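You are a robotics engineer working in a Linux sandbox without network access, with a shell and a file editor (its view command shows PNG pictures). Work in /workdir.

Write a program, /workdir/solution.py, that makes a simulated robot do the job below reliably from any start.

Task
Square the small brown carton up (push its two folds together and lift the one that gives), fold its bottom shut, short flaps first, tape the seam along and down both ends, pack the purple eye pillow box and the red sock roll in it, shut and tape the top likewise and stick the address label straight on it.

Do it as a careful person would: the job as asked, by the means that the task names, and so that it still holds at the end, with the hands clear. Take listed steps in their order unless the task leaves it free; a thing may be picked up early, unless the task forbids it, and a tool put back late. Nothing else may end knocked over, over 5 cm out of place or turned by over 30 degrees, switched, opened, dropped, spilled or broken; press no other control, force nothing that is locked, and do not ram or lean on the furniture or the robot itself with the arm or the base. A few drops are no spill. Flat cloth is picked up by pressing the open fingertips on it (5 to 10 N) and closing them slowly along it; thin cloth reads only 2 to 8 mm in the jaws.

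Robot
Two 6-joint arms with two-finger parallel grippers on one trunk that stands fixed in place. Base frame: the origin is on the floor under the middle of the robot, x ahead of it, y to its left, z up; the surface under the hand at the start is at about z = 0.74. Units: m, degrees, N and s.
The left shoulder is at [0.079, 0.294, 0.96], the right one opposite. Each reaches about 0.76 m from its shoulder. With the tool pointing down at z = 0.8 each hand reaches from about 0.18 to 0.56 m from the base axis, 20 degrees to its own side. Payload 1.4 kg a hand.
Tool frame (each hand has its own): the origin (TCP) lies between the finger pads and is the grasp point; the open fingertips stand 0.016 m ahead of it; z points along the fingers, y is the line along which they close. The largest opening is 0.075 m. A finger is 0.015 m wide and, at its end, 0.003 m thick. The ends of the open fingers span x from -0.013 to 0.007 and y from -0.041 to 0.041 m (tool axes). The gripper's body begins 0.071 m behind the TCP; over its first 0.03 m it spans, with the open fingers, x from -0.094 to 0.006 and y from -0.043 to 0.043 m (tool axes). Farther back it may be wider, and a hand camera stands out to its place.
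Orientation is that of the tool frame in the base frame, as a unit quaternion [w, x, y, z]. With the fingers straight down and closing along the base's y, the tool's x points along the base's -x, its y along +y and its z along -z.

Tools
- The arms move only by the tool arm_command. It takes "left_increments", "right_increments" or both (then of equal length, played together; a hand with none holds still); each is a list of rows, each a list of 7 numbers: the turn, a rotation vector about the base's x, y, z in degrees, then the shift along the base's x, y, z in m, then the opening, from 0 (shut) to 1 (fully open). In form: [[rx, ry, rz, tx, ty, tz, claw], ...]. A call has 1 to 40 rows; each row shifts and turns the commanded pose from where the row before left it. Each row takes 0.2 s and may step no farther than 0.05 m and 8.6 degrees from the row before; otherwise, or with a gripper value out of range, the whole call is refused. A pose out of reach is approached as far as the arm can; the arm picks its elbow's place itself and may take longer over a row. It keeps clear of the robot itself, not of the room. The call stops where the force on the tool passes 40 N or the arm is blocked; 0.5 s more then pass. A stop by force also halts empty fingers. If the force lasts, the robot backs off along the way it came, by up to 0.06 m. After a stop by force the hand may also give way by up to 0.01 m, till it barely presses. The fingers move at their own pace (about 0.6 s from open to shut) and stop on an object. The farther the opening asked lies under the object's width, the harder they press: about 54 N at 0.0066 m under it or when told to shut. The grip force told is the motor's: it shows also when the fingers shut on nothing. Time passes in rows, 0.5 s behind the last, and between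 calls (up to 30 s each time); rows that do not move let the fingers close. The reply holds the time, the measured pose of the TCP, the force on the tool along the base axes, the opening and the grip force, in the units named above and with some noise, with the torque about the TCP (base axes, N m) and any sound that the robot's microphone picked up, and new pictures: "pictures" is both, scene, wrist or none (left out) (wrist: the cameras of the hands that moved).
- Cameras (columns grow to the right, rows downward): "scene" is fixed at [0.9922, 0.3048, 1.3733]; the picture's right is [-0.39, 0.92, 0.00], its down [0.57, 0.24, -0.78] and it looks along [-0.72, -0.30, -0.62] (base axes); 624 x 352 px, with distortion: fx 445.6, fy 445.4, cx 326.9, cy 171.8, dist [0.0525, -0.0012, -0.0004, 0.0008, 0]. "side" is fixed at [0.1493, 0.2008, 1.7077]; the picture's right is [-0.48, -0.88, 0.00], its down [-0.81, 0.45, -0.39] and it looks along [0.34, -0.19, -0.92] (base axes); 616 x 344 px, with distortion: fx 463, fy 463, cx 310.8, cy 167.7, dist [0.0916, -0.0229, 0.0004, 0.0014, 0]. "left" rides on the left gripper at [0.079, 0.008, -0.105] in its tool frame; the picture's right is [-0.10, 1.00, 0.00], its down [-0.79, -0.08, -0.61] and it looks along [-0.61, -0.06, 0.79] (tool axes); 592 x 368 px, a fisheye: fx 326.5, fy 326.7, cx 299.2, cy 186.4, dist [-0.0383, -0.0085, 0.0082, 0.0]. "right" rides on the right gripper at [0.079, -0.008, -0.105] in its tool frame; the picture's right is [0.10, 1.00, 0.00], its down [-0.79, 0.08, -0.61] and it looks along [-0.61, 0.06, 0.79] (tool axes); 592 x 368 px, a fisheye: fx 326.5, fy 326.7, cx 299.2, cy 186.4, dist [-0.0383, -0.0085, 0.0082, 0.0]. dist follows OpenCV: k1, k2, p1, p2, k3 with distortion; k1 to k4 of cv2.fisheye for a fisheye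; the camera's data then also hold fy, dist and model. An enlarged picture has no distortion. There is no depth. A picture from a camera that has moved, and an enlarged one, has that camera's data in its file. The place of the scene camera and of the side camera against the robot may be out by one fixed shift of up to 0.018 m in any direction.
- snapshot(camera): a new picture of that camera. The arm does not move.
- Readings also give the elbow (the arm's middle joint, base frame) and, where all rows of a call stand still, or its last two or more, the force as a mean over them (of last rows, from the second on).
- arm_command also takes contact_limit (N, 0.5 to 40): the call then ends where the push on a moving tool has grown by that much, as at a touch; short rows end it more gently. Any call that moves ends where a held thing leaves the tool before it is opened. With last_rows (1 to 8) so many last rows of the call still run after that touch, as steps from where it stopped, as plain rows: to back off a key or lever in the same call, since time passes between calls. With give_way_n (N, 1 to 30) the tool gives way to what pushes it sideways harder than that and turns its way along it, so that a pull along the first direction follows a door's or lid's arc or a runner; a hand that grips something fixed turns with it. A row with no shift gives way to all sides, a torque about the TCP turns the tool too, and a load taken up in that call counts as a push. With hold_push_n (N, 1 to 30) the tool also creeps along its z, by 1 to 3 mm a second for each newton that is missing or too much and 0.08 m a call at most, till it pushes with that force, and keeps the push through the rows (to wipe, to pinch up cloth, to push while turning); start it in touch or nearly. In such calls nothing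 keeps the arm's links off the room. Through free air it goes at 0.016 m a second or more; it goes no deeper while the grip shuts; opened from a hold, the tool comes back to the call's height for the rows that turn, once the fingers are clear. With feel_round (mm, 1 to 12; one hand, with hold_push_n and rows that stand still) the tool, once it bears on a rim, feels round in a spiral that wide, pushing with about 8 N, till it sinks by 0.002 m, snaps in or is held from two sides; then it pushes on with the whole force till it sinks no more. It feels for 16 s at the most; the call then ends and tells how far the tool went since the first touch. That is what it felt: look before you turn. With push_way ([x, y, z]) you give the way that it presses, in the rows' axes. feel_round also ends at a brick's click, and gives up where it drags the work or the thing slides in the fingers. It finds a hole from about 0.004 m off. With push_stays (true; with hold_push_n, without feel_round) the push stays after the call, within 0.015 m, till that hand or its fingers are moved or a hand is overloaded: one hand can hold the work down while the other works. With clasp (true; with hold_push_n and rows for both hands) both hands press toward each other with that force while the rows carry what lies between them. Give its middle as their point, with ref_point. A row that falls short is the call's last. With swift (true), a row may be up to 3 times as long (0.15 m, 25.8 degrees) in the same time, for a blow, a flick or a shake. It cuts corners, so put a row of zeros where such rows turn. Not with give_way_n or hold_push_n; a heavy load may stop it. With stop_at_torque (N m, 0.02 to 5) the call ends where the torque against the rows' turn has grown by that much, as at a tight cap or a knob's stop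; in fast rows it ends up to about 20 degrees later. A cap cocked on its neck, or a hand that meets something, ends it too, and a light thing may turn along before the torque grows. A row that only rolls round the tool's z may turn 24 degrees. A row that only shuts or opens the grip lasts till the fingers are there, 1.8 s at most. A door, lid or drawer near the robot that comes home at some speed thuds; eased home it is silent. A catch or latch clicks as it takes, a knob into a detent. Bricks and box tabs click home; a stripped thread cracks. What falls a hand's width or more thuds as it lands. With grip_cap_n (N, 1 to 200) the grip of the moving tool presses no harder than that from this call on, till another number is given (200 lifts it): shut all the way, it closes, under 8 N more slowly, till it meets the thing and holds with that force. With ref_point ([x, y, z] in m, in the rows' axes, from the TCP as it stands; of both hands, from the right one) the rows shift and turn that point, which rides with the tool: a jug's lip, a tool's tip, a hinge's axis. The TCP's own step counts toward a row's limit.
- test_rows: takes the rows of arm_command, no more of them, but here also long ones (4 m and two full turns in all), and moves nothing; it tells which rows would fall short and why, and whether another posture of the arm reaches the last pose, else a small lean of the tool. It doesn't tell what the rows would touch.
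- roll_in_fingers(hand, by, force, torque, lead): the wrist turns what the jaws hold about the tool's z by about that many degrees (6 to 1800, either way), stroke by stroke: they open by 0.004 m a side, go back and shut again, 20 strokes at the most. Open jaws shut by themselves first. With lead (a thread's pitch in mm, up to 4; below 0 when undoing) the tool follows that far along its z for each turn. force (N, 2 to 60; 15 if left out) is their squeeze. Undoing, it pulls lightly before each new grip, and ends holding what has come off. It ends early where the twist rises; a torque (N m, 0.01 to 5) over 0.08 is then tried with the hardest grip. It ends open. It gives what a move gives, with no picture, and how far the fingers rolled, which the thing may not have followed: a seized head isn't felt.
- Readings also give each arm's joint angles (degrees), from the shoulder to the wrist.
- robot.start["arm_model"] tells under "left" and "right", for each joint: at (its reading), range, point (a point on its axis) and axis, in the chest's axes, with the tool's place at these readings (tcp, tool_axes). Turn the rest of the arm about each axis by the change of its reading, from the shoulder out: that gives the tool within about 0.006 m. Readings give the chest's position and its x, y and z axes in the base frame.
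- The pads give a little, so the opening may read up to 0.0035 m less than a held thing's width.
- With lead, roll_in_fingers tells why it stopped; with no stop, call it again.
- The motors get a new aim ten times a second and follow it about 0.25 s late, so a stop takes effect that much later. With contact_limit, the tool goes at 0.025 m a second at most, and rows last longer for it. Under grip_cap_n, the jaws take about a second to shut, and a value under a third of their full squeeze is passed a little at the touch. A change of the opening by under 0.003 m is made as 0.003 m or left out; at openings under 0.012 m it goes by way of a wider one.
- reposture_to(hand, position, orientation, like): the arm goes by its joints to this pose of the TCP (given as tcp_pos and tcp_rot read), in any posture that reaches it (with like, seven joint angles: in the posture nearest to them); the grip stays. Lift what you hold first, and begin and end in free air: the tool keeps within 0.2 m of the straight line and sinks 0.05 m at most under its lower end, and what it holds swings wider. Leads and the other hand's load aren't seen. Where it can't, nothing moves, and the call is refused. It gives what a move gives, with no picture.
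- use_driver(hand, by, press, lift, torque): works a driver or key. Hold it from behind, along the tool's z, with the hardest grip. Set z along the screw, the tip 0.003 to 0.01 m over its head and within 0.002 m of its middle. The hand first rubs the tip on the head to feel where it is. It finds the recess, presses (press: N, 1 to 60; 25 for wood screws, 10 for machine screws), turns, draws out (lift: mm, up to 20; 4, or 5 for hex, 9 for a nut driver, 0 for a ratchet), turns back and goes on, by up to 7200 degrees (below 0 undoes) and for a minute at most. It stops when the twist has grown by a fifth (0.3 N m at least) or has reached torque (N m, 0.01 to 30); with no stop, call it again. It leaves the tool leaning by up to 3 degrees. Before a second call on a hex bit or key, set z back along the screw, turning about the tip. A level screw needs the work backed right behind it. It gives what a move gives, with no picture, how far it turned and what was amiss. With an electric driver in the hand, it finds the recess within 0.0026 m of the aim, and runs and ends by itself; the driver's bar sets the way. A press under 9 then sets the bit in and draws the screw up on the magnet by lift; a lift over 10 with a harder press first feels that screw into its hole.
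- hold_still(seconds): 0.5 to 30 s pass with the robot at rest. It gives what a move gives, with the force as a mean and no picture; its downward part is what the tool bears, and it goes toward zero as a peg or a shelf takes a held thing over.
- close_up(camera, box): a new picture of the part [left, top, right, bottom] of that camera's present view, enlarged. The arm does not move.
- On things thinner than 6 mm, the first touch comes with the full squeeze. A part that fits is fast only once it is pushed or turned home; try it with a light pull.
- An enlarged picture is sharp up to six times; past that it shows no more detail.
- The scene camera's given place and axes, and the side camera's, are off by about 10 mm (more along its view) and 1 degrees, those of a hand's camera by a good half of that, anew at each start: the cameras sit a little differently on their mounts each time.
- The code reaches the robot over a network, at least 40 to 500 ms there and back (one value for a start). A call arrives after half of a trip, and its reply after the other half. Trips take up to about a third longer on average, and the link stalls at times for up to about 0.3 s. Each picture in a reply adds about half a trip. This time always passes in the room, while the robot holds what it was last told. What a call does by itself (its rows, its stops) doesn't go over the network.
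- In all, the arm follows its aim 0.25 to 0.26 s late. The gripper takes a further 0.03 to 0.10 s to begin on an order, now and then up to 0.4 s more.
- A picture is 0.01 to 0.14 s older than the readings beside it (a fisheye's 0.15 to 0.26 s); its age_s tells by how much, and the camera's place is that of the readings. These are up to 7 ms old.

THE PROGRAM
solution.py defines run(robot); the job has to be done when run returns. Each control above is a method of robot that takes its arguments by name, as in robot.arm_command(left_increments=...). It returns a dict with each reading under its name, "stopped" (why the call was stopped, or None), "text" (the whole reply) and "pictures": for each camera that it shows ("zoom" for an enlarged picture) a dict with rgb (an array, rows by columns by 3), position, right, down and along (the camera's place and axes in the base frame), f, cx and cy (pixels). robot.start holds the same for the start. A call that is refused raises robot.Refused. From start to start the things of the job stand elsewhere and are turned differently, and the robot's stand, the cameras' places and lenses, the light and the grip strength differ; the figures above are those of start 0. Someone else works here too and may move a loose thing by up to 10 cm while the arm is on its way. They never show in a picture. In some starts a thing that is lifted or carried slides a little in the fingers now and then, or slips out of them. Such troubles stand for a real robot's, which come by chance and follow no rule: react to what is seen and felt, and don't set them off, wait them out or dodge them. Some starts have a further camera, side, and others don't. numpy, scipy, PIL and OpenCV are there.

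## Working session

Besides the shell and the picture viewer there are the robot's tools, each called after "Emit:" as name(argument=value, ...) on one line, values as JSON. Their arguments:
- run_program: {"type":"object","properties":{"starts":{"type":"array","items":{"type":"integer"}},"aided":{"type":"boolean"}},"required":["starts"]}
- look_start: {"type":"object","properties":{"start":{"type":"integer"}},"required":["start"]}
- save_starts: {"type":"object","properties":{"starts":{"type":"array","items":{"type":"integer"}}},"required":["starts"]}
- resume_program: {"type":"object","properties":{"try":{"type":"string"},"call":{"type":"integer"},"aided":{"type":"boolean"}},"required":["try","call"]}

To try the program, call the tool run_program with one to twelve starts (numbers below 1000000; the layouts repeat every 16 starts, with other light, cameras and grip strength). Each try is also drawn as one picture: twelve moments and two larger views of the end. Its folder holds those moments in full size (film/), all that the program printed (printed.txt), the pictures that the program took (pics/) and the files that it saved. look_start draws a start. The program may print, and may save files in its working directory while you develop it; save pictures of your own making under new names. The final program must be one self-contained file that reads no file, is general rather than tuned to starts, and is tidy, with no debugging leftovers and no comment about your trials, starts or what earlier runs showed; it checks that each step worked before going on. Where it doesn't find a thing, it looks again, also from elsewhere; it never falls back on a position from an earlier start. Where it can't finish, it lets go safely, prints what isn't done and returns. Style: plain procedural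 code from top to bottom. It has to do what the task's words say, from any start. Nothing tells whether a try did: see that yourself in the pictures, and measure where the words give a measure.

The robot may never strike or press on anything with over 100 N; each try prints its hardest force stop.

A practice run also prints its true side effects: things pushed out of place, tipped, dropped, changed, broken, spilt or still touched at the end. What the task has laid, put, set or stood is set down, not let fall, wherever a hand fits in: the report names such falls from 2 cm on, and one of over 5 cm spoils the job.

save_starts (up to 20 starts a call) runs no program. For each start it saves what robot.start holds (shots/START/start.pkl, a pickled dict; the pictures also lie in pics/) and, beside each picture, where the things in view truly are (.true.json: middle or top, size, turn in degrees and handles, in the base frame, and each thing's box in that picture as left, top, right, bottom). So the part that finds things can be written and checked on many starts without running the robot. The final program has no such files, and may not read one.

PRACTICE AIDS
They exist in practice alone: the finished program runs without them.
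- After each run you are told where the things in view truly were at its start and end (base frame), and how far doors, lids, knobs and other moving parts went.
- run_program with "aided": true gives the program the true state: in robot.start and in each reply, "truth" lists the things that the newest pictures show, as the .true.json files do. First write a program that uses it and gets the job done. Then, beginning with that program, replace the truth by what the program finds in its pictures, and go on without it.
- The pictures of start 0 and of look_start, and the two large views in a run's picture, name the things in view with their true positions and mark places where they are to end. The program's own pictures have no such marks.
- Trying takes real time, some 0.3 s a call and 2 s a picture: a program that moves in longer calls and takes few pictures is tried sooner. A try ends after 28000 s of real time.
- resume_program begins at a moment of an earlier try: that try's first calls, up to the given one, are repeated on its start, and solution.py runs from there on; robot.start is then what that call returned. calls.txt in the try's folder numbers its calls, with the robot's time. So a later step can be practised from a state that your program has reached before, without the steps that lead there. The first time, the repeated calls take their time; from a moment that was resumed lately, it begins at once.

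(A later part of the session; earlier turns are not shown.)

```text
truly, parts that move: small brown carton back bottom flap turns from 90 (shut) to 0 (open) degrees: 0 at the start, -2.3 to 90.3 on the way, 90 at the end; small brown carton back wall turns from 90 (shut) to 0 (open) degrees: 178 at the start, 45 to 178 on the way, 92.6 at the end; small brown carton front bottom flap turns from 90 (shut) to 0 (open) degrees: 0 at the start, -2 to 90.3 on the way, 90 at the end; small brown carton back top flap turns from 90 (shut) to 0 (open) degrees: 0 at the start, -0.9 to 90.3 on the way, 90.3 at the end; small brown carton left bottom flap turns from 90 (shut) to 0 (open) degrees: 0 at the start, 0 to 152.8 on the way, 89.7 at the end; small brown carton left wall turns from 90 (shut) to 0 (open) degrees: 2 at the start, 2 to 135 on the way, 87.4 at the end; small brown carton front top flap turns from 90 (shut) to 0 (open) degrees: 0 at the start, -0.5 to 90.3 on the way, 90.2 at the end; small brown carton left top flap turns from 90 (shut) to 0 (open) degrees: 0 at the start, 0 to 151.6 on the way, 90 at the end

start 159: the program ran to its end; ended at 1231 s after 771 calls; force stops 0; side effects: none; picture: runs/124_start159/film.png
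truly, at the start (base frame, m): small brown carton middle [0.319, 0.038, 0.742], turned -80.0 degrees; purple eye pillow box middle [0.306, 0.277, 0.758], turned 47.0 degrees; small brown carton inside top [0.275, 0.03, 0.818], turned -80.0 degrees; red sock roll middle [0.427, -0.248, 0.76], turned -85.0 degrees; address label middle [0.463, 0.344, 0.815], turned -108.0 degrees; small brown carton back bottom flap middle [0.258, -0.126, 0.751], turned to 0.0 degrees (shut 90.0, open 0.0); small brown carton back wall middle [0.345, -0.11, 0.751], turned to 178.0 degrees (shut 90.0, open 0.0); small brown carton front bottom flap middle [0.231, 0.022, 0.742], turned to 0.0 degrees (shut 90.0, open 0.0); small brown carton right bottom flap middle [0.268, -0.159, 0.744], turned to -0.0 degrees (shut 90.0, open 0.0); small brown carton left bottom flap middle [0.229, 0.057, 0.748], turned to 0.0 degrees (shut 90.0, open 0.0); small brown carton right wall middle [0.352, -0.144, 0.744], turned to 2.0 degrees (shut 90.0, open 0.0); small brown carton left wall middle [0.312, 0.072, 0.748], turned to 2.0 degrees (shut 90.0, open 0.0); small brown carton back top flap middle [0.433, -0.094, 0.751], turned to 0.0 degrees (shut 90.0, open 0.0); small brown carton front top flap middle [0.406, 0.054, 0.742], turned to 0.0 degrees (shut 90.0, open 0.0); small brown carton left top flap middle [0.396, 0.088, 0.748], turned to 0.0 degrees (shut 90.0, open 0.0); label feeder middle [0.488, 0.336, 0.777], turned -108.0 degrees
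truly, at the end (base frame, m): small brown carton middle [0.478, -0.076, 0.792], turned -47.0 degrees; purple eye pillow box middle [0.424, -0.175, 0.765], turned 43.0 degrees; red sock roll middle [0.471, -0.127, 0.767], turned -134.0 degrees; address label middle [0.401, -0.155, 0.846], turned -136.0 degrees; small brown carton back wall middle [0.37, -0.186, 0.792], turned to 92.6 degrees (shut 90.0, open 0.0); small brown carton back top flap middle [0.398, -0.16, 0.843], turned to 90.3 degrees (shut 90.0, open 0.0); red tape gun middle [0.454, -0.426, 0.769], turned 13.0 degrees; label feeder middle [0.488, 0.336, 0.777], turned -108.0 degrees; small brown carton right top flap middle [0.473, -0.186, 0.839], turned to 90.0 degrees (shut 90.0, open 0.0); small brown carton right wall middle [0.5, -0.213, 0.792], turned to 87.4 degrees (shut 90.0, open 0.0); small brown carton back bottom flap middle [0.398, -0.16, 0.742], turned to 90.0 degrees (shut 90.0, open 0.0); small brown carton left top flap middle [0.375, -0.076, 0.839], turned to 90.1 degrees (shut 90.0, open 0.0); small brown carton front top flap middle [0.45, -0.102, 0.843], turned to 90.2 degrees (shut 90.0, open 0.0); small brown carton left wall middle [0.348, -0.049, 0.792], turned to 87.4 degrees (shut 90.0, open 0.0); small brown carton left bottom flap middle [0.375, -0.076, 0.745], turned to 89.7 degrees (shut 90.0, open 0.0); small brown carton front bottom flap middle [0.45, -0.102, 0.742], turned to 90.0 degrees (shut 90.0, open 0.0)
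truly, parts that move: small brown carton back bottom flap turns from 90 (shut) to 0 (open) degrees: 0 at the start, -6.2 to 90.3 on the way, 90 at the end; small brown carton back wall turns from 90 (shut) to 0 (open) degrees: 178 at the start, 45 to 178 on the way, 92.6 at the end; small brown carton front bottom flap turns from 90 (shut) to 0 (open) degrees: 0 at the start, -6.7 to 90.3 on the way, 90 at the end; small brown carton right bottom flap turns from 90 (shut) to 0 (open) degrees: -0 at the start, -0 to 151.7 on the way, 89.7 at the end; small brown carton left bottom flap turns from 90 (shut) to 0 (open) degrees: 0 at the start, 0 to 152.3 on the way, 89.7 at the end; small brown carton right wall turns from 90 (shut) to 0 (open) degrees: 2 at the start, 2 to 135 on the way, 87.4 at the end; small brown carton left wall turns from 90 (shut) to 0 (open) degrees: 2 at the start, 2 to 135 on the way, 87.4 at the end; small brown carton back top flap turns from 90 (shut) to 0 (open) degrees: 0 at the start, -0.8 to 90.3 on the way, 90.3 at the end

start 160: the program ran to its end; ended at 1443 s after 804 calls; force stops 0; side effects: none; picture: runs/124_start160/film.png
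truly, at the start (base frame, m): small brown carton middle [0.44, 0.015, 0.742], turned -90.0 degrees; purple eye pillow box middle [0.338, 0.28, 0.758], turned -84.0 degrees; small brown carton inside top [0.395, 0.015, 0.818], turned -90.0 degrees; red sock roll middle [0.37, -0.32, 0.76], turned -86.0 degrees; address label middle [0.52, 0.305, 0.815], turned -90.0 degrees; small brown carton left bottom flap middle [0.355, 0.05, 0.748], turned to 0.0 degrees (shut 90.0, open 0.0); small brown carton left wall middle [0.44, 0.05, 0.748], turned to 2.0 degrees (shut 90.0, open 0.0); small brown carton back bottom flap middle [0.351, -0.135, 0.751], turned to 0.0 degrees (shut 90.0, open 0.0); small brown carton front bottom flap middle [0.351, 0.015, 0.742], turned to 0.0 degrees (shut 90.0, open 0.0); label feeder middle [0.546, 0.305, 0.777], turned -90.0 degrees; small brown carton left top flap middle [0.525, 0.05, 0.748], turned to 0.0 degrees (shut 90.0, open 0.0); small brown carton back wall middle [0.44, -0.135, 0.751], turned to 178.0 degrees (shut 90.0, open 0.0); small brown carton right wall middle [0.44, -0.17, 0.744], turned to 2.0 degrees (shut 90.0, open 0.0); small brown carton front top flap middle [0.529, 0.015, 0.742], turned to 0.0 degrees (shut 90.0, open 0.0); small brown carton back top flap middle [0.529, -0.135, 0.751], turned to 0.0 degrees (shut 90.0, open 0.0); carton leaflet middle [0.724, 0.02, 0.873], turned -90.0 degrees
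truly, at the end (base frame, m): small brown carton middle [0.478, -0.078, 0.792], turned -46.0 degrees; purple eye pillow box middle [0.423, -0.181, 0.765], turned -134.0 degrees; small brown carton inside top [0.423, -0.131, 0.748], turned -46.0 degrees; red sock roll middle [0.469, -0.133, 0.767], turned -131.0 degrees; address label middle [0.404, -0.158, 0.845], turned -135.0 degrees; small brown carton back wall middle [0.372, -0.189, 0.792], turned to 92.6 degrees (shut 90.0, open 0.0); small brown carton back top flap middle [0.399, -0.163, 0.843], turned to 90.2 degrees (shut 90.0, open 0.0); red tape gun middle [0.459, -0.447, 0.769], turned 5.0 degrees; small brown carton right top flap middle [0.475, -0.188, 0.839], turned to 89.9 degrees (shut 90.0, open 0.0); small brown carton right wall middle [0.503, -0.214, 0.792], turned to 87.4 degrees (shut 90.0, open 0.0); small brown carton back bottom flap middle [0.399, -0.163, 0.742], turned to 90.0 degrees (shut 90.0, open 0.0); small brown carton left top flap middle [0.375, -0.08, 0.839], turned to 89.9 degrees (shut 90.0, open 0.0); label feeder middle [0.546, 0.305, 0.777], turned -90.0 degrees; small brown carton front top flap middle [0.45, -0.105, 0.843], turned to 90.2 degrees (shut 90.0, open 0.0); small brown carton left wall middle [0.347, -0.053, 0.792], turned to 87.4 degrees (shut 90.0, open 0.0); small brown carton left bottom flap middle [0.375, -0.08, 0.745], turned to 89.7 degrees (shut 90.0, open 0.0)
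truly, parts that move: small brown carton left bottom flap turns from 90 (shut) to 0 (open) degrees: 0 at the start, 0 to 157.5 on the way, 89.7 at the end; small brown carton left wall turns from 90 (shut) to 0 (open) degrees: 2 at the start, 2 to 135 on the way, 87.4 at the end; small brown carton back bottom flap turns from 90 (shut) to 0 (open) degrees: 0 at the start, -1.5 to 90.4 on the way, 90 at the end; small brown carton front bottom flap turns from 90 (shut) to 0 (open) degrees: 0 at the start, 0 to 90.4 on the way, 90 at the end; small brown carton left top flap turns from 90 (shut) to 0 (open) degrees: 0 at the start, 0 to 151 on the way, 89.9 at the end; small brown carton back wall turns from 90 (shut) to 0 (open) degrees: 178 at the start, 45 to 178 on the way, 92.6 at the end; small brown carton right wall turns from 90 (shut) to 0 (open) degrees: 2 at the start, 2 to 135 on the way, 87.4 at the end; small brown carton front top flap turns from 90 (shut) to 0 (open) degrees: 0 at the start, -1.1 to 90.3 on the way, 90.2 at the end

start 161: the program ran to its end; ended at 1373 s after 816 calls; force stops 0; side effects: none; picture: runs/124_start161/film.png
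truly, at the start (base frame, m): small brown carton middle [0.478, -0.006, 0.742], turned -100.0 degrees; purple eye pillow box middle [0.428, 0.217, 0.758], turned 174.0 degrees; small brown carton inside top [0.434, 0.002, 0.818], turned -100.0 degrees; red sock roll middle [0.425, -0.303, 0.76], turned -84.0 degrees; address label middle [0.576, 0.331, 0.815], turned -94.0 degrees; small brown carton back bottom flap middle [0.364, -0.138, 0.751], turned to 0.0 degrees (shut 90.0, open 0.0); small brown carton right bottom flap middle [0.362, -0.173, 0.744], turned to -0.0 degrees (shut 90.0, open 0.0); small brown carton back wall middle [0.452, -0.154, 0.751], turned to 178.0 degrees (shut 90.0, open 0.0); small brown carton left bottom flap middle [0.401, 0.043, 0.748], turned to 0.0 degrees (shut 90.0, open 0.0); small brown carton front bottom flap middle [0.391, 0.01, 0.742], turned to 0.0 degrees (shut 90.0, open 0.0); small brown carton left wall middle [0.484, 0.028, 0.748], turned to 2.0 degrees (shut 90.0, open 0.0); small brown carton back top flap middle [0.539, -0.169, 0.751], turned to 0.0 degrees (shut 90.0, open 0.0); small brown carton right top flap middle [0.529, -0.203, 0.744], turned to -0.0 degrees (shut 90.0, open 0.0); label feeder middle [0.602, 0.329, 0.777], turned -94.0 degrees; small brown carton left top flap middle [0.568, 0.013, 0.748], turned to 0.0 degrees (shut 90.0, open 0.0); small brown carton front top flap middle [0.566, -0.022, 0.742], turned to 0.0 degrees (shut 90.0, open 0.0)
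truly, at the end (base frame, m): small brown carton middle [0.465, -0.08, 0.792], turned -47.0 degrees; purple eye pillow box middle [0.407, -0.181, 0.765], turned -135.0 degrees; small brown carton inside top [0.408, -0.132, 0.748], turned -47.0 degrees; red sock roll middle [0.457, -0.138, 0.767], turned -137.0 degrees; address label middle [0.381, -0.156, 0.845], turned -136.0 degrees; small brown carton back wall middle [0.356, -0.189, 0.792], turned to 92.5 degrees (shut 90.0, open 0.0); small brown carton back top flap middle [0.384, -0.163, 0.843], turned to 90.2 degrees (shut 90.0, open 0.0); small brown carton right top flap middle [0.459, -0.19, 0.839], turned to 89.9 degrees (shut 90.0, open 0.0); small brown carton right wall middle [0.486, -0.217, 0.792], turned to 87.5 degrees (shut 90.0, open 0.0); small brown carton back bottom flap middle [0.384, -0.163, 0.742], turned to 90.0 degrees (shut 90.0, open 0.0); small brown carton left top flap middle [0.362, -0.079, 0.839], turned to 89.9 degrees (shut 90.0, open 0.0); small brown carton front top flap middle [0.437, -0.106, 0.843], turned to 90.2 degrees (shut 90.0, open 0.0); small brown carton left wall middle [0.335, -0.052, 0.792], turned to 87.5 degrees (shut 90.0, open 0.0); small brown carton left bottom flap middle [0.362, -0.079, 0.745], turned to 89.7 degrees (shut 90.0, open 0.0); label feeder middle [0.602, 0.329, 0.777], turned -94.0 degrees; small brown carton front bottom flap middle [0.437, -0.106, 0.742], turned to 90.0 degrees (shut 90.0, open 0.0)
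truly, parts that move: small brown carton back bottom flap turns from 90 (shut) to 0 (open) degrees: 0 at the start, -4 to 90.3 on the way, 90 at the end; small brown carton right bottom flap turns from 90 (shut) to 0 (open) degrees: -0 at the start, -0 to 152.8 on the way, 89.7 at the end; small brown carton back wall turns from 90 (shut) to 0 (open) degrees: 178 at the start, 45 to 178 on the way, 92.5 at the end; small brown carton left bottom flap turns from 90 (shut) to 0 (open) degrees: 0 at the start, 0 to 150.1 on the way, 89.7 at the end; small brown carton front bottom flap turns from 90 (shut) to 0 (open) degrees: 0 at the start, -3.9 to 90.3 on the way, 90 at the end; small brown carton left wall turns from 90 (shut) to 0 (open) degrees: 2 at the start, 2 to 135 on the way, 87.5 at the end; small brown carton back top flap turns from 90 (shut) to 0 (open) degrees: 0 at the start, -1.1 to 90.3 on the way, 90.2 at the end; small brown carton right top flap turns from 90 (shut) to 0 (open) degrees: -0 at the start, -0 to 127.3 on the way, 89.9 at the end

start 162: the program ran to its end; ended at 1393 s after 807 calls; force stops 0; side effects: none; picture: runs/124_start162/film.png
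truly, at the start (base frame, m): small brown carton middle [0.379, 0.129, 0.742], turned -89.0 degrees; purple eye pillow box middle [0.356, 0.341, 0.758], turned 92.0 degrees; small brown carton inside top [0.334, 0.128, 0.818], turned -89.0 degrees; red sock roll middle [0.371, -0.178, 0.76], turned -87.0 degrees; address label middle [0.5, 0.439, 0.815], turned -105.0 degrees; small brown carton back bottom flap middle [0.292, -0.022, 0.751], turned to 0.0 degrees (shut 90.0, open 0.0); small brown carton back wall middle [0.381, -0.021, 0.751], turned to 178.0 degrees (shut 90.0, open 0.0); small brown carton front bottom flap middle [0.29, 0.128, 0.742], turned to 0.0 degrees (shut 90.0, open 0.0); small brown carton left bottom flap middle [0.294, 0.163, 0.748], turned to 0.0 degrees (shut 90.0, open 0.0); small brown carton left wall middle [0.379, 0.164, 0.748], turned to 2.0 degrees (shut 90.0, open 0.0); small brown carton back top flap middle [0.469, -0.02, 0.751], turned to 0.0 degrees (shut 90.0, open 0.0); small brown carton front top flap middle [0.468, 0.13, 0.742], turned to 0.0 degrees (shut 90.0, open 0.0); small brown carton left top flap middle [0.464, 0.165, 0.748], turned to 0.0 degrees (shut 90.0, open 0.0); label feeder middle [0.525, 0.432, 0.777], turned -105.0 degrees
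truly, at the end (base frame, m): small brown carton middle [0.484, -0.106, 0.792], turned -47.0 degrees; purple eye pillow box middle [0.422, -0.205, 0.765], turned 45.0 degrees; red sock roll middle [0.474, -0.164, 0.767], turned -133.0 degrees; address label middle [0.408, -0.188, 0.845], turned -136.0 degrees; small brown carton back wall middle [0.376, -0.215, 0.792], turned to 92.6 degrees (shut 90.0, open 0.0); small brown carton back top flap middle [0.404, -0.189, 0.843], turned to 90.2 degrees (shut 90.0, open 0.0); label feeder middle [0.525, 0.432, 0.777], turned -106.0 degrees; small brown carton left top flap middle [0.381, -0.105, 0.839], turned to 89.9 degrees (shut 90.0, open 0.0); small brown carton right wall middle [0.506, -0.242, 0.792], turned to 87.4 degrees (shut 90.0, open 0.0); small brown carton back bottom flap middle [0.404, -0.189, 0.742], turned to 90.0 degrees (shut 90.0, open 0.0); small brown carton front top flap middle [0.456, -0.132, 0.843], turned to 90.2 degrees (shut 90.0, open 0.0); small brown carton left wall middle [0.354, -0.078, 0.792], turned to 87.4 degrees (shut 90.0, open 0.0); small brown carton left bottom flap middle [0.381, -0.105, 0.745], turned to 89.7 degrees (shut 90.0, open 0.0); small brown carton front bottom flap middle [0.456, -0.132, 0.742], turned to 90.0 degrees (shut 90.0, open 0.0); red tape gun middle [0.571, -0.306, 0.769], turned 4.0 degrees
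truly, parts that move: small brown carton back bottom flap turns from 90 (shut) to 0 (open) degrees: 0 at the start, -1.5 to 90.3 on the way, 90 at the end; small brown carton back wall turns from 90 (shut) to 0 (open) degrees: 178 at the start, 45 to 178 on the way, 92.6 at the end; small brown carton front bottom flap turns from 90 (shut) to 0 (open) degrees: 0 at the start, 0 to 90.3 on the way, 90 at the end; small brown carton left bottom flap turns from 90 (shut) to 0 (open) degrees: 0 at the start, 0 to 155.9 on the way, 89.7 at the end; small brown carton left wall turns from 90 (shut) to 0 (open) degrees: 2 at the start, 2 to 135 on the way, 87.4 at the end; small brown carton back top flap turns from 90 (shut) to 0 (open) degrees: 0 at the start, -1.2 to 90.3 on the way, 90.2 at the end; small brown carton front top flap turns from 90 (shut) to 0 (open) degrees: 0 at the start, -0.2 to 90.3 on the way, 90.2 at the end; small brown carton left top flap turns from 90 (shut) to 0 (open) degrees: 0 at the start, 0 to 149.6 on the way, 89.9 at the end

start 163: the program ran to its end; ended at 1311 s after 860 calls; force stops 0; side effects: none; picture: runs/124_start163/film.png
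truly, at the start (base frame, m): small brown carton middle [0.428, 0.137, 0.742], turned -114.0 degrees; purple eye pillow box middle [0.367, 0.347, 0.758], turned -47.0 degrees; small brown carton inside top [0.387, 0.155, 0.818], turned -114.0 degrees; red sock roll middle [0.464, -0.202, 0.76], turned -94.0 degrees; address label middle [0.542, 0.448, 0.815], turned -113.0 degrees; small brown carton back bottom flap middle [0.285, 0.036, 0.751], turned to 0.0 degrees (shut 90.0, open 0.0); small brown carton right bottom flap middle [0.275, 0.002, 0.744], turned to -0.0 degrees (shut 90.0, open 0.0); small brown carton back wall middle [0.367, 0.0, 0.751], turned to 178.0 degrees (shut 90.0, open 0.0); small brown carton back top flap middle [0.448, -0.036, 0.751], turned to 0.0 degrees (shut 90.0, open 0.0); small brown carton front bottom flap middle [0.346, 0.173, 0.742], turned to 0.0 degrees (shut 90.0, open 0.0); small brown carton left bottom flap middle [0.364, 0.203, 0.748], turned to 0.0 degrees (shut 90.0, open 0.0); small brown carton left wall middle [0.442, 0.169, 0.748], turned to 2.0 degrees (shut 90.0, open 0.0); small brown carton front top flap middle [0.509, 0.101, 0.742], turned to 0.0 degrees (shut 90.0, open 0.0); small brown carton left top flap middle [0.519, 0.134, 0.748], turned to 0.0 degrees (shut 90.0, open 0.0); label feeder middle [0.566, 0.438, 0.777], turned -113.0 degrees
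truly, at the end (base frame, m): small brown carton middle [0.479, -0.079, 0.792], turned -46.0 degrees; purple eye pillow box middle [0.428, -0.188, 0.765], turned -136.0 degrees; red sock roll middle [0.475, -0.138, 0.767], turned -131.0 degrees; address label middle [0.402, -0.166, 0.845], turned -135.0 degrees; small brown carton back wall middle [0.373, -0.191, 0.792], turned to 92.6 degrees (shut 90.0, open 0.0); small brown carton back top flap middle [0.4, -0.164, 0.843], turned to 90.3 degrees (shut 90.0, open 0.0); small brown carton right top flap middle [0.476, -0.189, 0.839], turned to 90.0 degrees (shut 90.0, open 0.0); red tape gun middle [0.495, -0.375, 0.769], turned 4.0 degrees; small brown carton right wall middle [0.504, -0.215, 0.792], turned to 87.4 degrees (shut 90.0, open 0.0); small brown carton back bottom flap middle [0.4, -0.164, 0.742], turned to 90.0 degrees (shut 90.0, open 0.0); small brown carton left top flap middle [0.375, -0.081, 0.839], turned to 90.0 degrees (shut 90.0, open 0.0); small brown carton front top flap middle [0.451, -0.106, 0.843], turned to 90.2 degrees (shut 90.0, open 0.0); label feeder middle [0.566, 0.438, 0.777], turned -113.0 degrees; small brown carton left wall middle [0.348, -0.055, 0.792], turned to 87.4 degrees (shut 90.0, open 0.0); small brown carton left bottom flap middle [0.375, -0.081, 0.745], turned to 89.7 degrees (shut 90.0, open 0.0); small brown carton front bottom flap middle [0.451, -0.106, 0.742], turned to 90.0 degrees (shut 90.0, open 0.0)
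truly, parts that move: small brown carton back bottom flap turns from 90 (shut) to 0 (open) degrees: 0 at the start, -0.5 to 90.3 on the way, 90 at the end; small brown carton right bottom flap turns from 90 (shut) to 0 (open) degrees: -0 at the start, -0 to 153.7 on the way, 89.7 at the end; small brown carton back wall turns from 90 (shut) to 0 (open) degrees: 178 at the start, 45 to 178 on the way, 92.6 at the end; small brown carton back top flap turns from 90 (shut) to 0 (open) degrees: 0 at the start, -0.7 to 90.3 on the way, 90.3 at the end; small brown carton front bottom flap turns from 90 (shut) to 0 (open) degrees: 0 at the start, 0 to 90.4 on the way, 90 at the end; small brown carton left bottom flap turns from 90 (shut) to 0 (open) degrees: 0 at the start, 0 to 157.4 on the way, 89.7 at the end; small brown carton left wall turns from 90 (shut) to 0 (open) degrees: 2 at the start, 2 to 135 on the way, 87.4 at the end; small brown carton front top flap turns from 90 (shut) to 0 (open) degrees: 0 at the start, -1 to 90.3 on the way, 90.2 at the end

start 172: the program ran to its end; ended at 357 s after 195 calls; force stops 0; side effects: none; picture: runs/124_start172/film.png
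truly, at the start (base frame, m): small brown carton middle [0.474, 0.125, 0.742], turned -69.0 degrees; purple eye pillow box middle [0.522, 0.315, 0.758], turned 91.0 degrees; small brown carton inside top [0.432, 0.109, 0.818], turned -69.0 degrees; red sock roll middle [0.377, -0.159, 0.76], turned 64.0 degrees; address label middle [0.598, 0.485, 0.815], turned -102.0 degrees; small brown carton back bottom flap middle [0.444, -0.047, 0.751], turned to 0.0 degrees (shut 90.0, open 0.0); small brown carton front bottom flap middle [0.391, 0.094, 0.742], turned to 0.0 degrees (shut 90.0, open 0.0); small brown carton left bottom flap middle [0.382, 0.128, 0.748], turned to 0.0 degrees (shut 90.0, open 0.0); small brown carton left wall middle [0.462, 0.158, 0.748], turned to 2.0 degrees (shut 90.0, open 0.0); small brown carton back wall middle [0.527, -0.015, 0.751], turned to 178.0 degrees (shut 90.0, open 0.0); small brown carton left top flap middle [0.541, 0.188, 0.748], turned to 0.0 degrees (shut 90.0, open 0.0); small brown carton front top flap middle [0.557, 0.156, 0.742], turned to 0.0 degrees (shut 90.0, open 0.0); small brown carton back top flap middle [0.61, 0.016, 0.751], turned to 0.0 degrees (shut 90.0, open 0.0); red tape gun middle [0.503, -0.293, 0.769], turned 1.0 degrees; label feeder middle [0.623, 0.48, 0.777], turned -102.0 degrees
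truly, at the end (base frame, m): small brown carton middle [0.437, 0.073, 0.742], turned -74.0 degrees; purple eye pillow box middle [0.522, 0.315, 0.758], turned 91.0 degrees; small brown carton inside top [0.395, 0.061, 0.818], turned -74.0 degrees; red sock roll middle [0.362, -0.292, 0.76], turned 31.0 degrees; address label middle [0.598, 0.485, 0.815], turned -102.0 degrees; red tape gun middle [0.49, -0.463, 0.769], turned 48.0 degrees; small brown carton left bottom flap middle [0.338, 0.113, 0.804], turned to 0.0 degrees (shut 90.0, open 0.0); small brown carton left wall middle [0.42, 0.137, 0.804], turned to 52.3 degrees (shut 90.0, open 0.0); small brown carton right bottom flap middle [0.399, -0.101, 0.802], turned to 0.0 degrees (shut 90.0, open 0.0); small brown carton back bottom flap middle [0.377, -0.039, 0.864], turned to 0.0 degrees (shut 90.0, open 0.0); small brown carton left top flap middle [0.501, 0.159, 0.804], turned to 1.4 degrees (shut 90.0, open 0.0); small brown carton right wall middle [0.48, -0.078, 0.802], turned to 52.3 degrees (shut 90.0, open 0.0); label feeder middle [0.623, 0.48, 0.777], turned -102.0 degrees; small brown carton front bottom flap middle [0.352, 0.049, 0.742], turned to 0.0 degrees (shut 90.0, open 0.0); small brown carton back wall middle [0.462, -0.015, 0.864], turned to 127.7 degrees (shut 90.0, open 0.0)
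truly, parts that move: small brown carton back bottom flap turns from 90 (shut) to 0 (open) degrees: 0 at the start, 0 to 0 on the way, 0 at the end; small brown carton front bottom flap turns from 90 (shut) to 0 (open) degrees: 0 at the start, 0 to 0 on the way, 0 at the end; small brown carton left bottom flap turns from 90 (shut) to 0 (open) degrees: 0 at the start, 0 to 0 on the way, 0 at the end; small brown carton left wall turns from 90 (shut) to 0 (open) degrees: 2 at the start, 2 to 102.6 on the way, 52.3 at the end; small brown carton back wall turns from 90 (shut) to 0 (open) degrees: 178 at the start, 77.4 to 178 on the way, 127.7 at the end; small brown carton left top flap turns from 90 (shut) to 0 (open) degrees: 0 at the start, 0 to 2.9 on the way, 1.4 at the end; small brown carton front top flap turns from 90 (shut) to 0 (open) degrees: 0 at the start, 0 to 0 on the way, 0 at the end; small brown carton back top flap turns from 90 (shut) to 0 (open) degrees: 0 at the start, 0 to 0 on the way, 0 at the end
Not done, as the right arm does not reach: squaring the carton up, folding the bottom shut, taping the bottom, turning the carton over, packing the box, packing the sock roll, folding the top shut, taping the top, sticking the label on, putting the gun back.

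start 173: the program ran to its end; ended at 1174 s after 777 calls; force stops 0; side effects: none; picture: runs/124_start173/film.png
truly, at the start (base frame, m): small brown carton middle [0.394, 0.036, 0.742], turned -70.0 degrees; purple eye pillow box middle [0.306, 0.255, 0.758], turned 169.0 degrees; small brown carton inside top [0.352, 0.02, 0.818], turned -70.0 degrees; red sock roll middle [0.455, -0.31, 0.76], turned -52.0 degrees; address label middle [0.481, 0.314, 0.815], turned -119.0 degrees; small brown carton back bottom flap middle [0.363, -0.136, 0.751], turned to 0.0 degrees (shut 90.0, open 0.0); small brown carton front bottom flap middle [0.311, 0.005, 0.742], turned to 0.0 degrees (shut 90.0, open 0.0); small brown carton back wall middle [0.446, -0.105, 0.751], turned to 178.0 degrees (shut 90.0, open 0.0); small brown carton left bottom flap middle [0.302, 0.039, 0.748], turned to 0.0 degrees (shut 90.0, open 0.0); small brown carton left wall middle [0.382, 0.069, 0.748], turned to 2.0 degrees (shut 90.0, open 0.0); small brown carton back top flap middle [0.529, -0.074, 0.751], turned to 0.0 degrees (shut 90.0, open 0.0); small brown carton front top flap middle [0.477, 0.067, 0.742], turned to 0.0 degrees (shut 90.0, open 0.0); small brown carton left top flap middle [0.462, 0.098, 0.748], turned to 0.0 degrees (shut 90.0, open 0.0); label feeder middle [0.504, 0.301, 0.777], turned -119.0 degrees
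truly, at the end (base frame, m): small brown carton middle [0.471, -0.082, 0.792], turned -48.0 degrees; purple eye pillow box middle [0.41, -0.181, 0.765], turned -134.0 degrees; small brown carton inside top [0.415, -0.134, 0.748], turned -48.0 degrees; red sock roll middle [0.463, -0.139, 0.767], turned 45.0 degrees; address label middle [0.39, -0.165, 0.846], turned -139.0 degrees; small brown carton back wall middle [0.362, -0.19, 0.792], turned to 92.6 degrees (shut 90.0, open 0.0); small brown carton back top flap middle [0.39, -0.165, 0.843], turned to 90.2 degrees (shut 90.0, open 0.0); small brown carton right top flap middle [0.465, -0.192, 0.839], turned to 89.9 degrees (shut 90.0, open 0.0); label feeder middle [0.504, 0.301, 0.777], turned -119.0 degrees; small brown carton right wall middle [0.492, -0.219, 0.792], turned to 87.4 degrees (shut 90.0, open 0.0); small brown carton back bottom flap middle [0.39, -0.165, 0.742], turned to 90.0 degrees (shut 90.0, open 0.0); small brown carton left top flap middle [0.368, -0.081, 0.839], turned to 89.9 degrees (shut 90.0, open 0.0); small brown carton front top flap middle [0.443, -0.108, 0.843], turned to 90.2 degrees (shut 90.0, open 0.0); red tape gun middle [0.544, -0.459, 0.769], turned 5.0 degrees; small brown carton left wall middle [0.341, -0.054, 0.792], turned to 87.4 degrees (shut 90.0, open 0.0); small brown carton left bottom flap middle [0.368, -0.081, 0.745], turned to 89.7 degrees (shut 90.0, open 0.0)
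truly, parts that move: small brown carton back bottom flap turns from 90 (shut) to 0 (open) degrees: 0 at the start, 0 to 90.3 on the way, 90 at the end; small brown carton front bottom flap turns from 90 (shut) to 0 (open) degrees: 0 at the start, 0 to 90.3 on the way, 90 at the end; small brown carton back wall turns from 90 (shut) to 0 (open) degrees: 178 at the start, 45 to 178 on the way, 92.6 at the end; small brown carton left bottom flap turns from 90 (shut) to 0 (open) degrees: 0 at the start, 0 to 159.8 on the way, 89.7 at the end; small brown carton left wall turns from 90 (shut) to 0 (open) degrees: 2 at the start, 2 to 135 on the way, 87.4 at the end; small brown carton back top flap turns from 90 (shut) to 0 (open) degrees: 0 at the start, -3.6 to 90.3 on the way, 90.2 at the end; small brown carton front top flap turns from 90 (shut) to 0 (open) degrees: 0 at the start, 0 to 90.3 on the way, 90.2 at the end; small brown carton left top flap turns from 90 (shut) to 0 (open) degrees: 0 at the start, 0 to 150.6 on the way, 89.9 at the end

start 174: the program ran to its end; ended at 1199 s after 788 calls; force stops 0; side effects: none; picture: runs/124_start174/film.png
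truly, at the start (base frame, m): small brown carton middle [0.402, 0.162, 0.742], turned -96.0 degrees; purple eye pillow box middle [0.423, 0.459, 0.758], turned 153.0 degrees; small brown carton inside top [0.357, 0.167, 0.818], turned -96.0 degrees; red sock roll middle [0.412, -0.161, 0.76], turned 87.0 degrees; address label middle [0.56, 0.48, 0.815], turned -79.0 degrees; small brown carton back bottom flap middle [0.297, 0.022, 0.751], turned to 0.0 degrees (shut 90.0, open 0.0); small brown carton back wall middle [0.386, 0.013, 0.751], turned to 178.0 degrees (shut 90.0, open 0.0); small brown carton front bottom flap middle [0.313, 0.172, 0.742], turned to 0.0 degrees (shut 90.0, open 0.0); small brown carton back top flap middle [0.474, 0.004, 0.751], turned to 0.0 degrees (shut 90.0, open 0.0); small brown carton left bottom flap middle [0.321, 0.206, 0.748], turned to 0.0 degrees (shut 90.0, open 0.0); small brown carton left wall middle [0.405, 0.197, 0.748], turned to 2.0 degrees (shut 90.0, open 0.0); small brown carton front top flap middle [0.49, 0.153, 0.742], turned to 0.0 degrees (shut 90.0, open 0.0); small brown carton left top flap middle [0.49, 0.188, 0.748], turned to 0.0 degrees (shut 90.0, open 0.0); label feeder middle [0.586, 0.485, 0.777], turned -79.0 degrees
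truly, at the end (base frame, m): small brown carton middle [0.475, -0.087, 0.792], turned -51.0 degrees; purple eye pillow box middle [0.41, -0.181, 0.765], turned 44.0 degrees; red sock roll middle [0.468, -0.144, 0.767], turned 43.0 degrees; address label middle [0.379, -0.164, 0.845], turned -141.0 degrees; small brown carton back wall middle [0.36, -0.189, 0.792], turned to 92.5 degrees (shut 90.0, open 0.0); small brown carton back top flap middle [0.39, -0.165, 0.843], turned to 90.2 degrees (shut 90.0, open 0.0); small brown carton right top flap middle [0.463, -0.197, 0.839], turned to 89.9 degrees (shut 90.0, open 0.0); small brown carton right wall middle [0.488, -0.225, 0.792], turned to 87.5 degrees (shut 90.0, open 0.0); small brown carton back bottom flap middle [0.39, -0.165, 0.742], turned to 90.0 degrees (shut 90.0, open 0.0); small brown carton left top flap middle [0.372, -0.08, 0.839], turned to 89.9 degrees (shut 90.0, open 0.0); small brown carton front top flap middle [0.446, -0.112, 0.843], turned to 90.2 degrees (shut 90.0, open 0.0); red tape gun middle [0.53, -0.307, 0.769], turned 17.0 degrees; label feeder middle [0.586, 0.485, 0.777], turned -79.0 degrees; small brown carton left wall middle [0.347, -0.052, 0.792], turned to 87.5 degrees (shut 90.0, open 0.0); small brown carton left bottom flap middle [0.372, -0.08, 0.745], turned to 89.7 degrees (shut 90.0, open 0.0); small brown carton front bottom flap middle [0.446, -0.112, 0.742], turned to 90.0 degrees (shut 90.0, open 0.0)
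truly, parts that move: small brown carton back bottom flap turns from 90 (shut) to 0 (open) degrees: 0 at the start, -1.8 to 90.3 on the way, 90 at the end; small brown carton back wall turns from 90 (shut) to 0 (open) degrees: 178 at the start, 45 to 178 on the way, 92.5 at the end; small brown carton front bottom flap turns from 90 (shut) to 0 (open) degrees: 0 at the start, 0 to 90.3 on the way, 90 at the end; small brown carton back top flap turns from 90 (shut) to 0 (open) degrees: 0 at the start, -1.4 to 90.3 on the way, 90.2 at the end; small brown carton left bottom flap turns from 90 (shut) to 0 (open) degrees: 0 at the start, 0 to 151.7 on the way, 89.7 at the end; small brown carton left wall turns from 90 (shut) to 0 (open) degrees: 2 at the start, 2 to 135 on the way, 87.5 at the end; small brown carton front top flap turns from 90 (shut) to 0 (open) degrees: 0 at the start, -1.2 to 90.3 on the way, 90.2 at the end; small brown carton left top flap turns from 90 (shut) to 0 (open) degrees: 0 at the start, 0 to 149.9 on the way, 89.9 at the end

start 175: the program ran to its end; ended at 1402 s after 764 calls; force stops 0; side effects: none; picture: runs/124_start175/film.png
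truly, at the start (base frame, m): small brown carton middle [0.319, 0.038, 0.742], turned -80.0 degrees; purple eye pillow box middle [0.306, 0.277, 0.758], turned 47.0 degrees; small brown carton inside top [0.275, 0.03, 0.818], turned -80.0 degrees; red sock roll middle [0.427, -0.248, 0.76], turned -85.0 degrees; address label middle [0.463, 0.344, 0.815], turned -108.0 degrees; small brown carton back bottom flap middle [0.258, -0.126, 0.751], turned to 0.0 degrees (shut 90.0, open 0.0); small brown carton back wall middle [0.345, -0.11, 0.751], turned to 178.0 degrees (shut 90.0, open 0.0); small brown carton front bottom flap middle [0.231, 0.022, 0.742], turned to 0.0 degrees (shut 90.0, open 0.0); small brown carton left bottom flap middle [0.229, 0.057, 0.748], turned to 0.0 degrees (shut 90.0, open 0.0); small brown carton left wall middle [0.312, 0.072, 0.748], turned to 2.0 degrees (shut 90.0, open 0.0); small brown carton back top flap middle [0.433, -0.094, 0.751], turned to 0.0 degrees (shut 90.0, open 0.0); small brown carton front top flap middle [0.406, 0.054, 0.742], turned to 0.0 degrees (shut 90.0, open 0.0); small brown carton left top flap middle [0.396, 0.088, 0.748], turned to 0.0 degrees (shut 90.0, open 0.0); label feeder middle [0.488, 0.336, 0.777], turned -108.0 degrees; carton leaflet middle [0.662, -0.049, 0.873], turned -90.0 degrees
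truly, at the end (base frame, m): small brown carton middle [0.475, -0.068, 0.792], turned -45.0 degrees; purple eye pillow box middle [0.423, -0.173, 0.765], turned 46.0 degrees; red sock roll middle [0.47, -0.125, 0.767], turned -133.0 degrees; address label middle [0.403, -0.152, 0.846], turned -134.0 degrees; small brown carton back wall middle [0.371, -0.182, 0.792], turned to 92.6 degrees (shut 90.0, open 0.0); small brown carton back top flap middle [0.398, -0.155, 0.843], turned to 90.2 degrees (shut 90.0, open 0.0); red tape gun middle [0.458, -0.424, 0.769], turned 12.0 degrees; label feeder middle [0.488, 0.336, 0.777], turned -108.0 degrees; small brown carton right top flap middle [0.474, -0.178, 0.839], turned to 89.9 degrees (shut 90.0, open 0.0); small brown carton right wall middle [0.502, -0.204, 0.792], turned to 87.4 degrees (shut 90.0, open 0.0); small brown carton back bottom flap middle [0.398, -0.155, 0.742], turned to 90.0 degrees (shut 90.0, open 0.0); small brown carton left top flap middle [0.372, -0.072, 0.839], turned to 89.9 degrees (shut 90.0, open 0.0); small brown carton front top flap middle [0.448, -0.095, 0.843], turned to 90.2 degrees (shut 90.0, open 0.0); small brown carton left wall middle [0.344, -0.046, 0.792], turned to 87.4 degrees (shut 90.0, open 0.0); small brown carton left bottom flap middle [0.372, -0.072, 0.745], turned to 89.7 degrees (shut 90.0, open 0.0); small brown carton front bottom flap middle [0.448, -0.095, 0.742], turned to 90.0 degrees (shut 90.0, open 0.0)
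truly, parts that move: small brown carton back bottom flap turns from 90 (shut) to 0 (open) degrees: 0 at the start, -2 to 90.4 on the way, 90 at the end; small brown carton back wall turns from 90 (shut) to 0 (open) degrees: 178 at the start, 45 to 178 on the way, 92.6 at the end; small brown carton front bottom flap turns from 90 (shut) to 0 (open) degrees: 0 at the start, -1.1 to 90.4 on the way, 90 at the end; small brown carton left bottom flap turns from 90 (shut) to 0 (open) degrees: 0 at the start, 0 to 153.4 on the way, 89.7 at the end; small brown carton left wall turns from 90 (shut) to 0 (open) degrees: 2 at the start, 2 to 135 on the way, 87.4 at the end; small brown carton back top flap turns from 90 (shut) to 0 (open) degrees: 0 at the start, -1 to 90.3 on the way, 90.2 at the end; small brown carton front top flap turns from 90 (shut) to 0 (open) degrees: 0 at the start, 0 to 90.3 on the way, 90.2 at the end; small brown carton left top flap turns from 90 (shut) to 0 (open) degrees: 0 at the start, 0 to 150.2 on the way, 89.9 at the end
```

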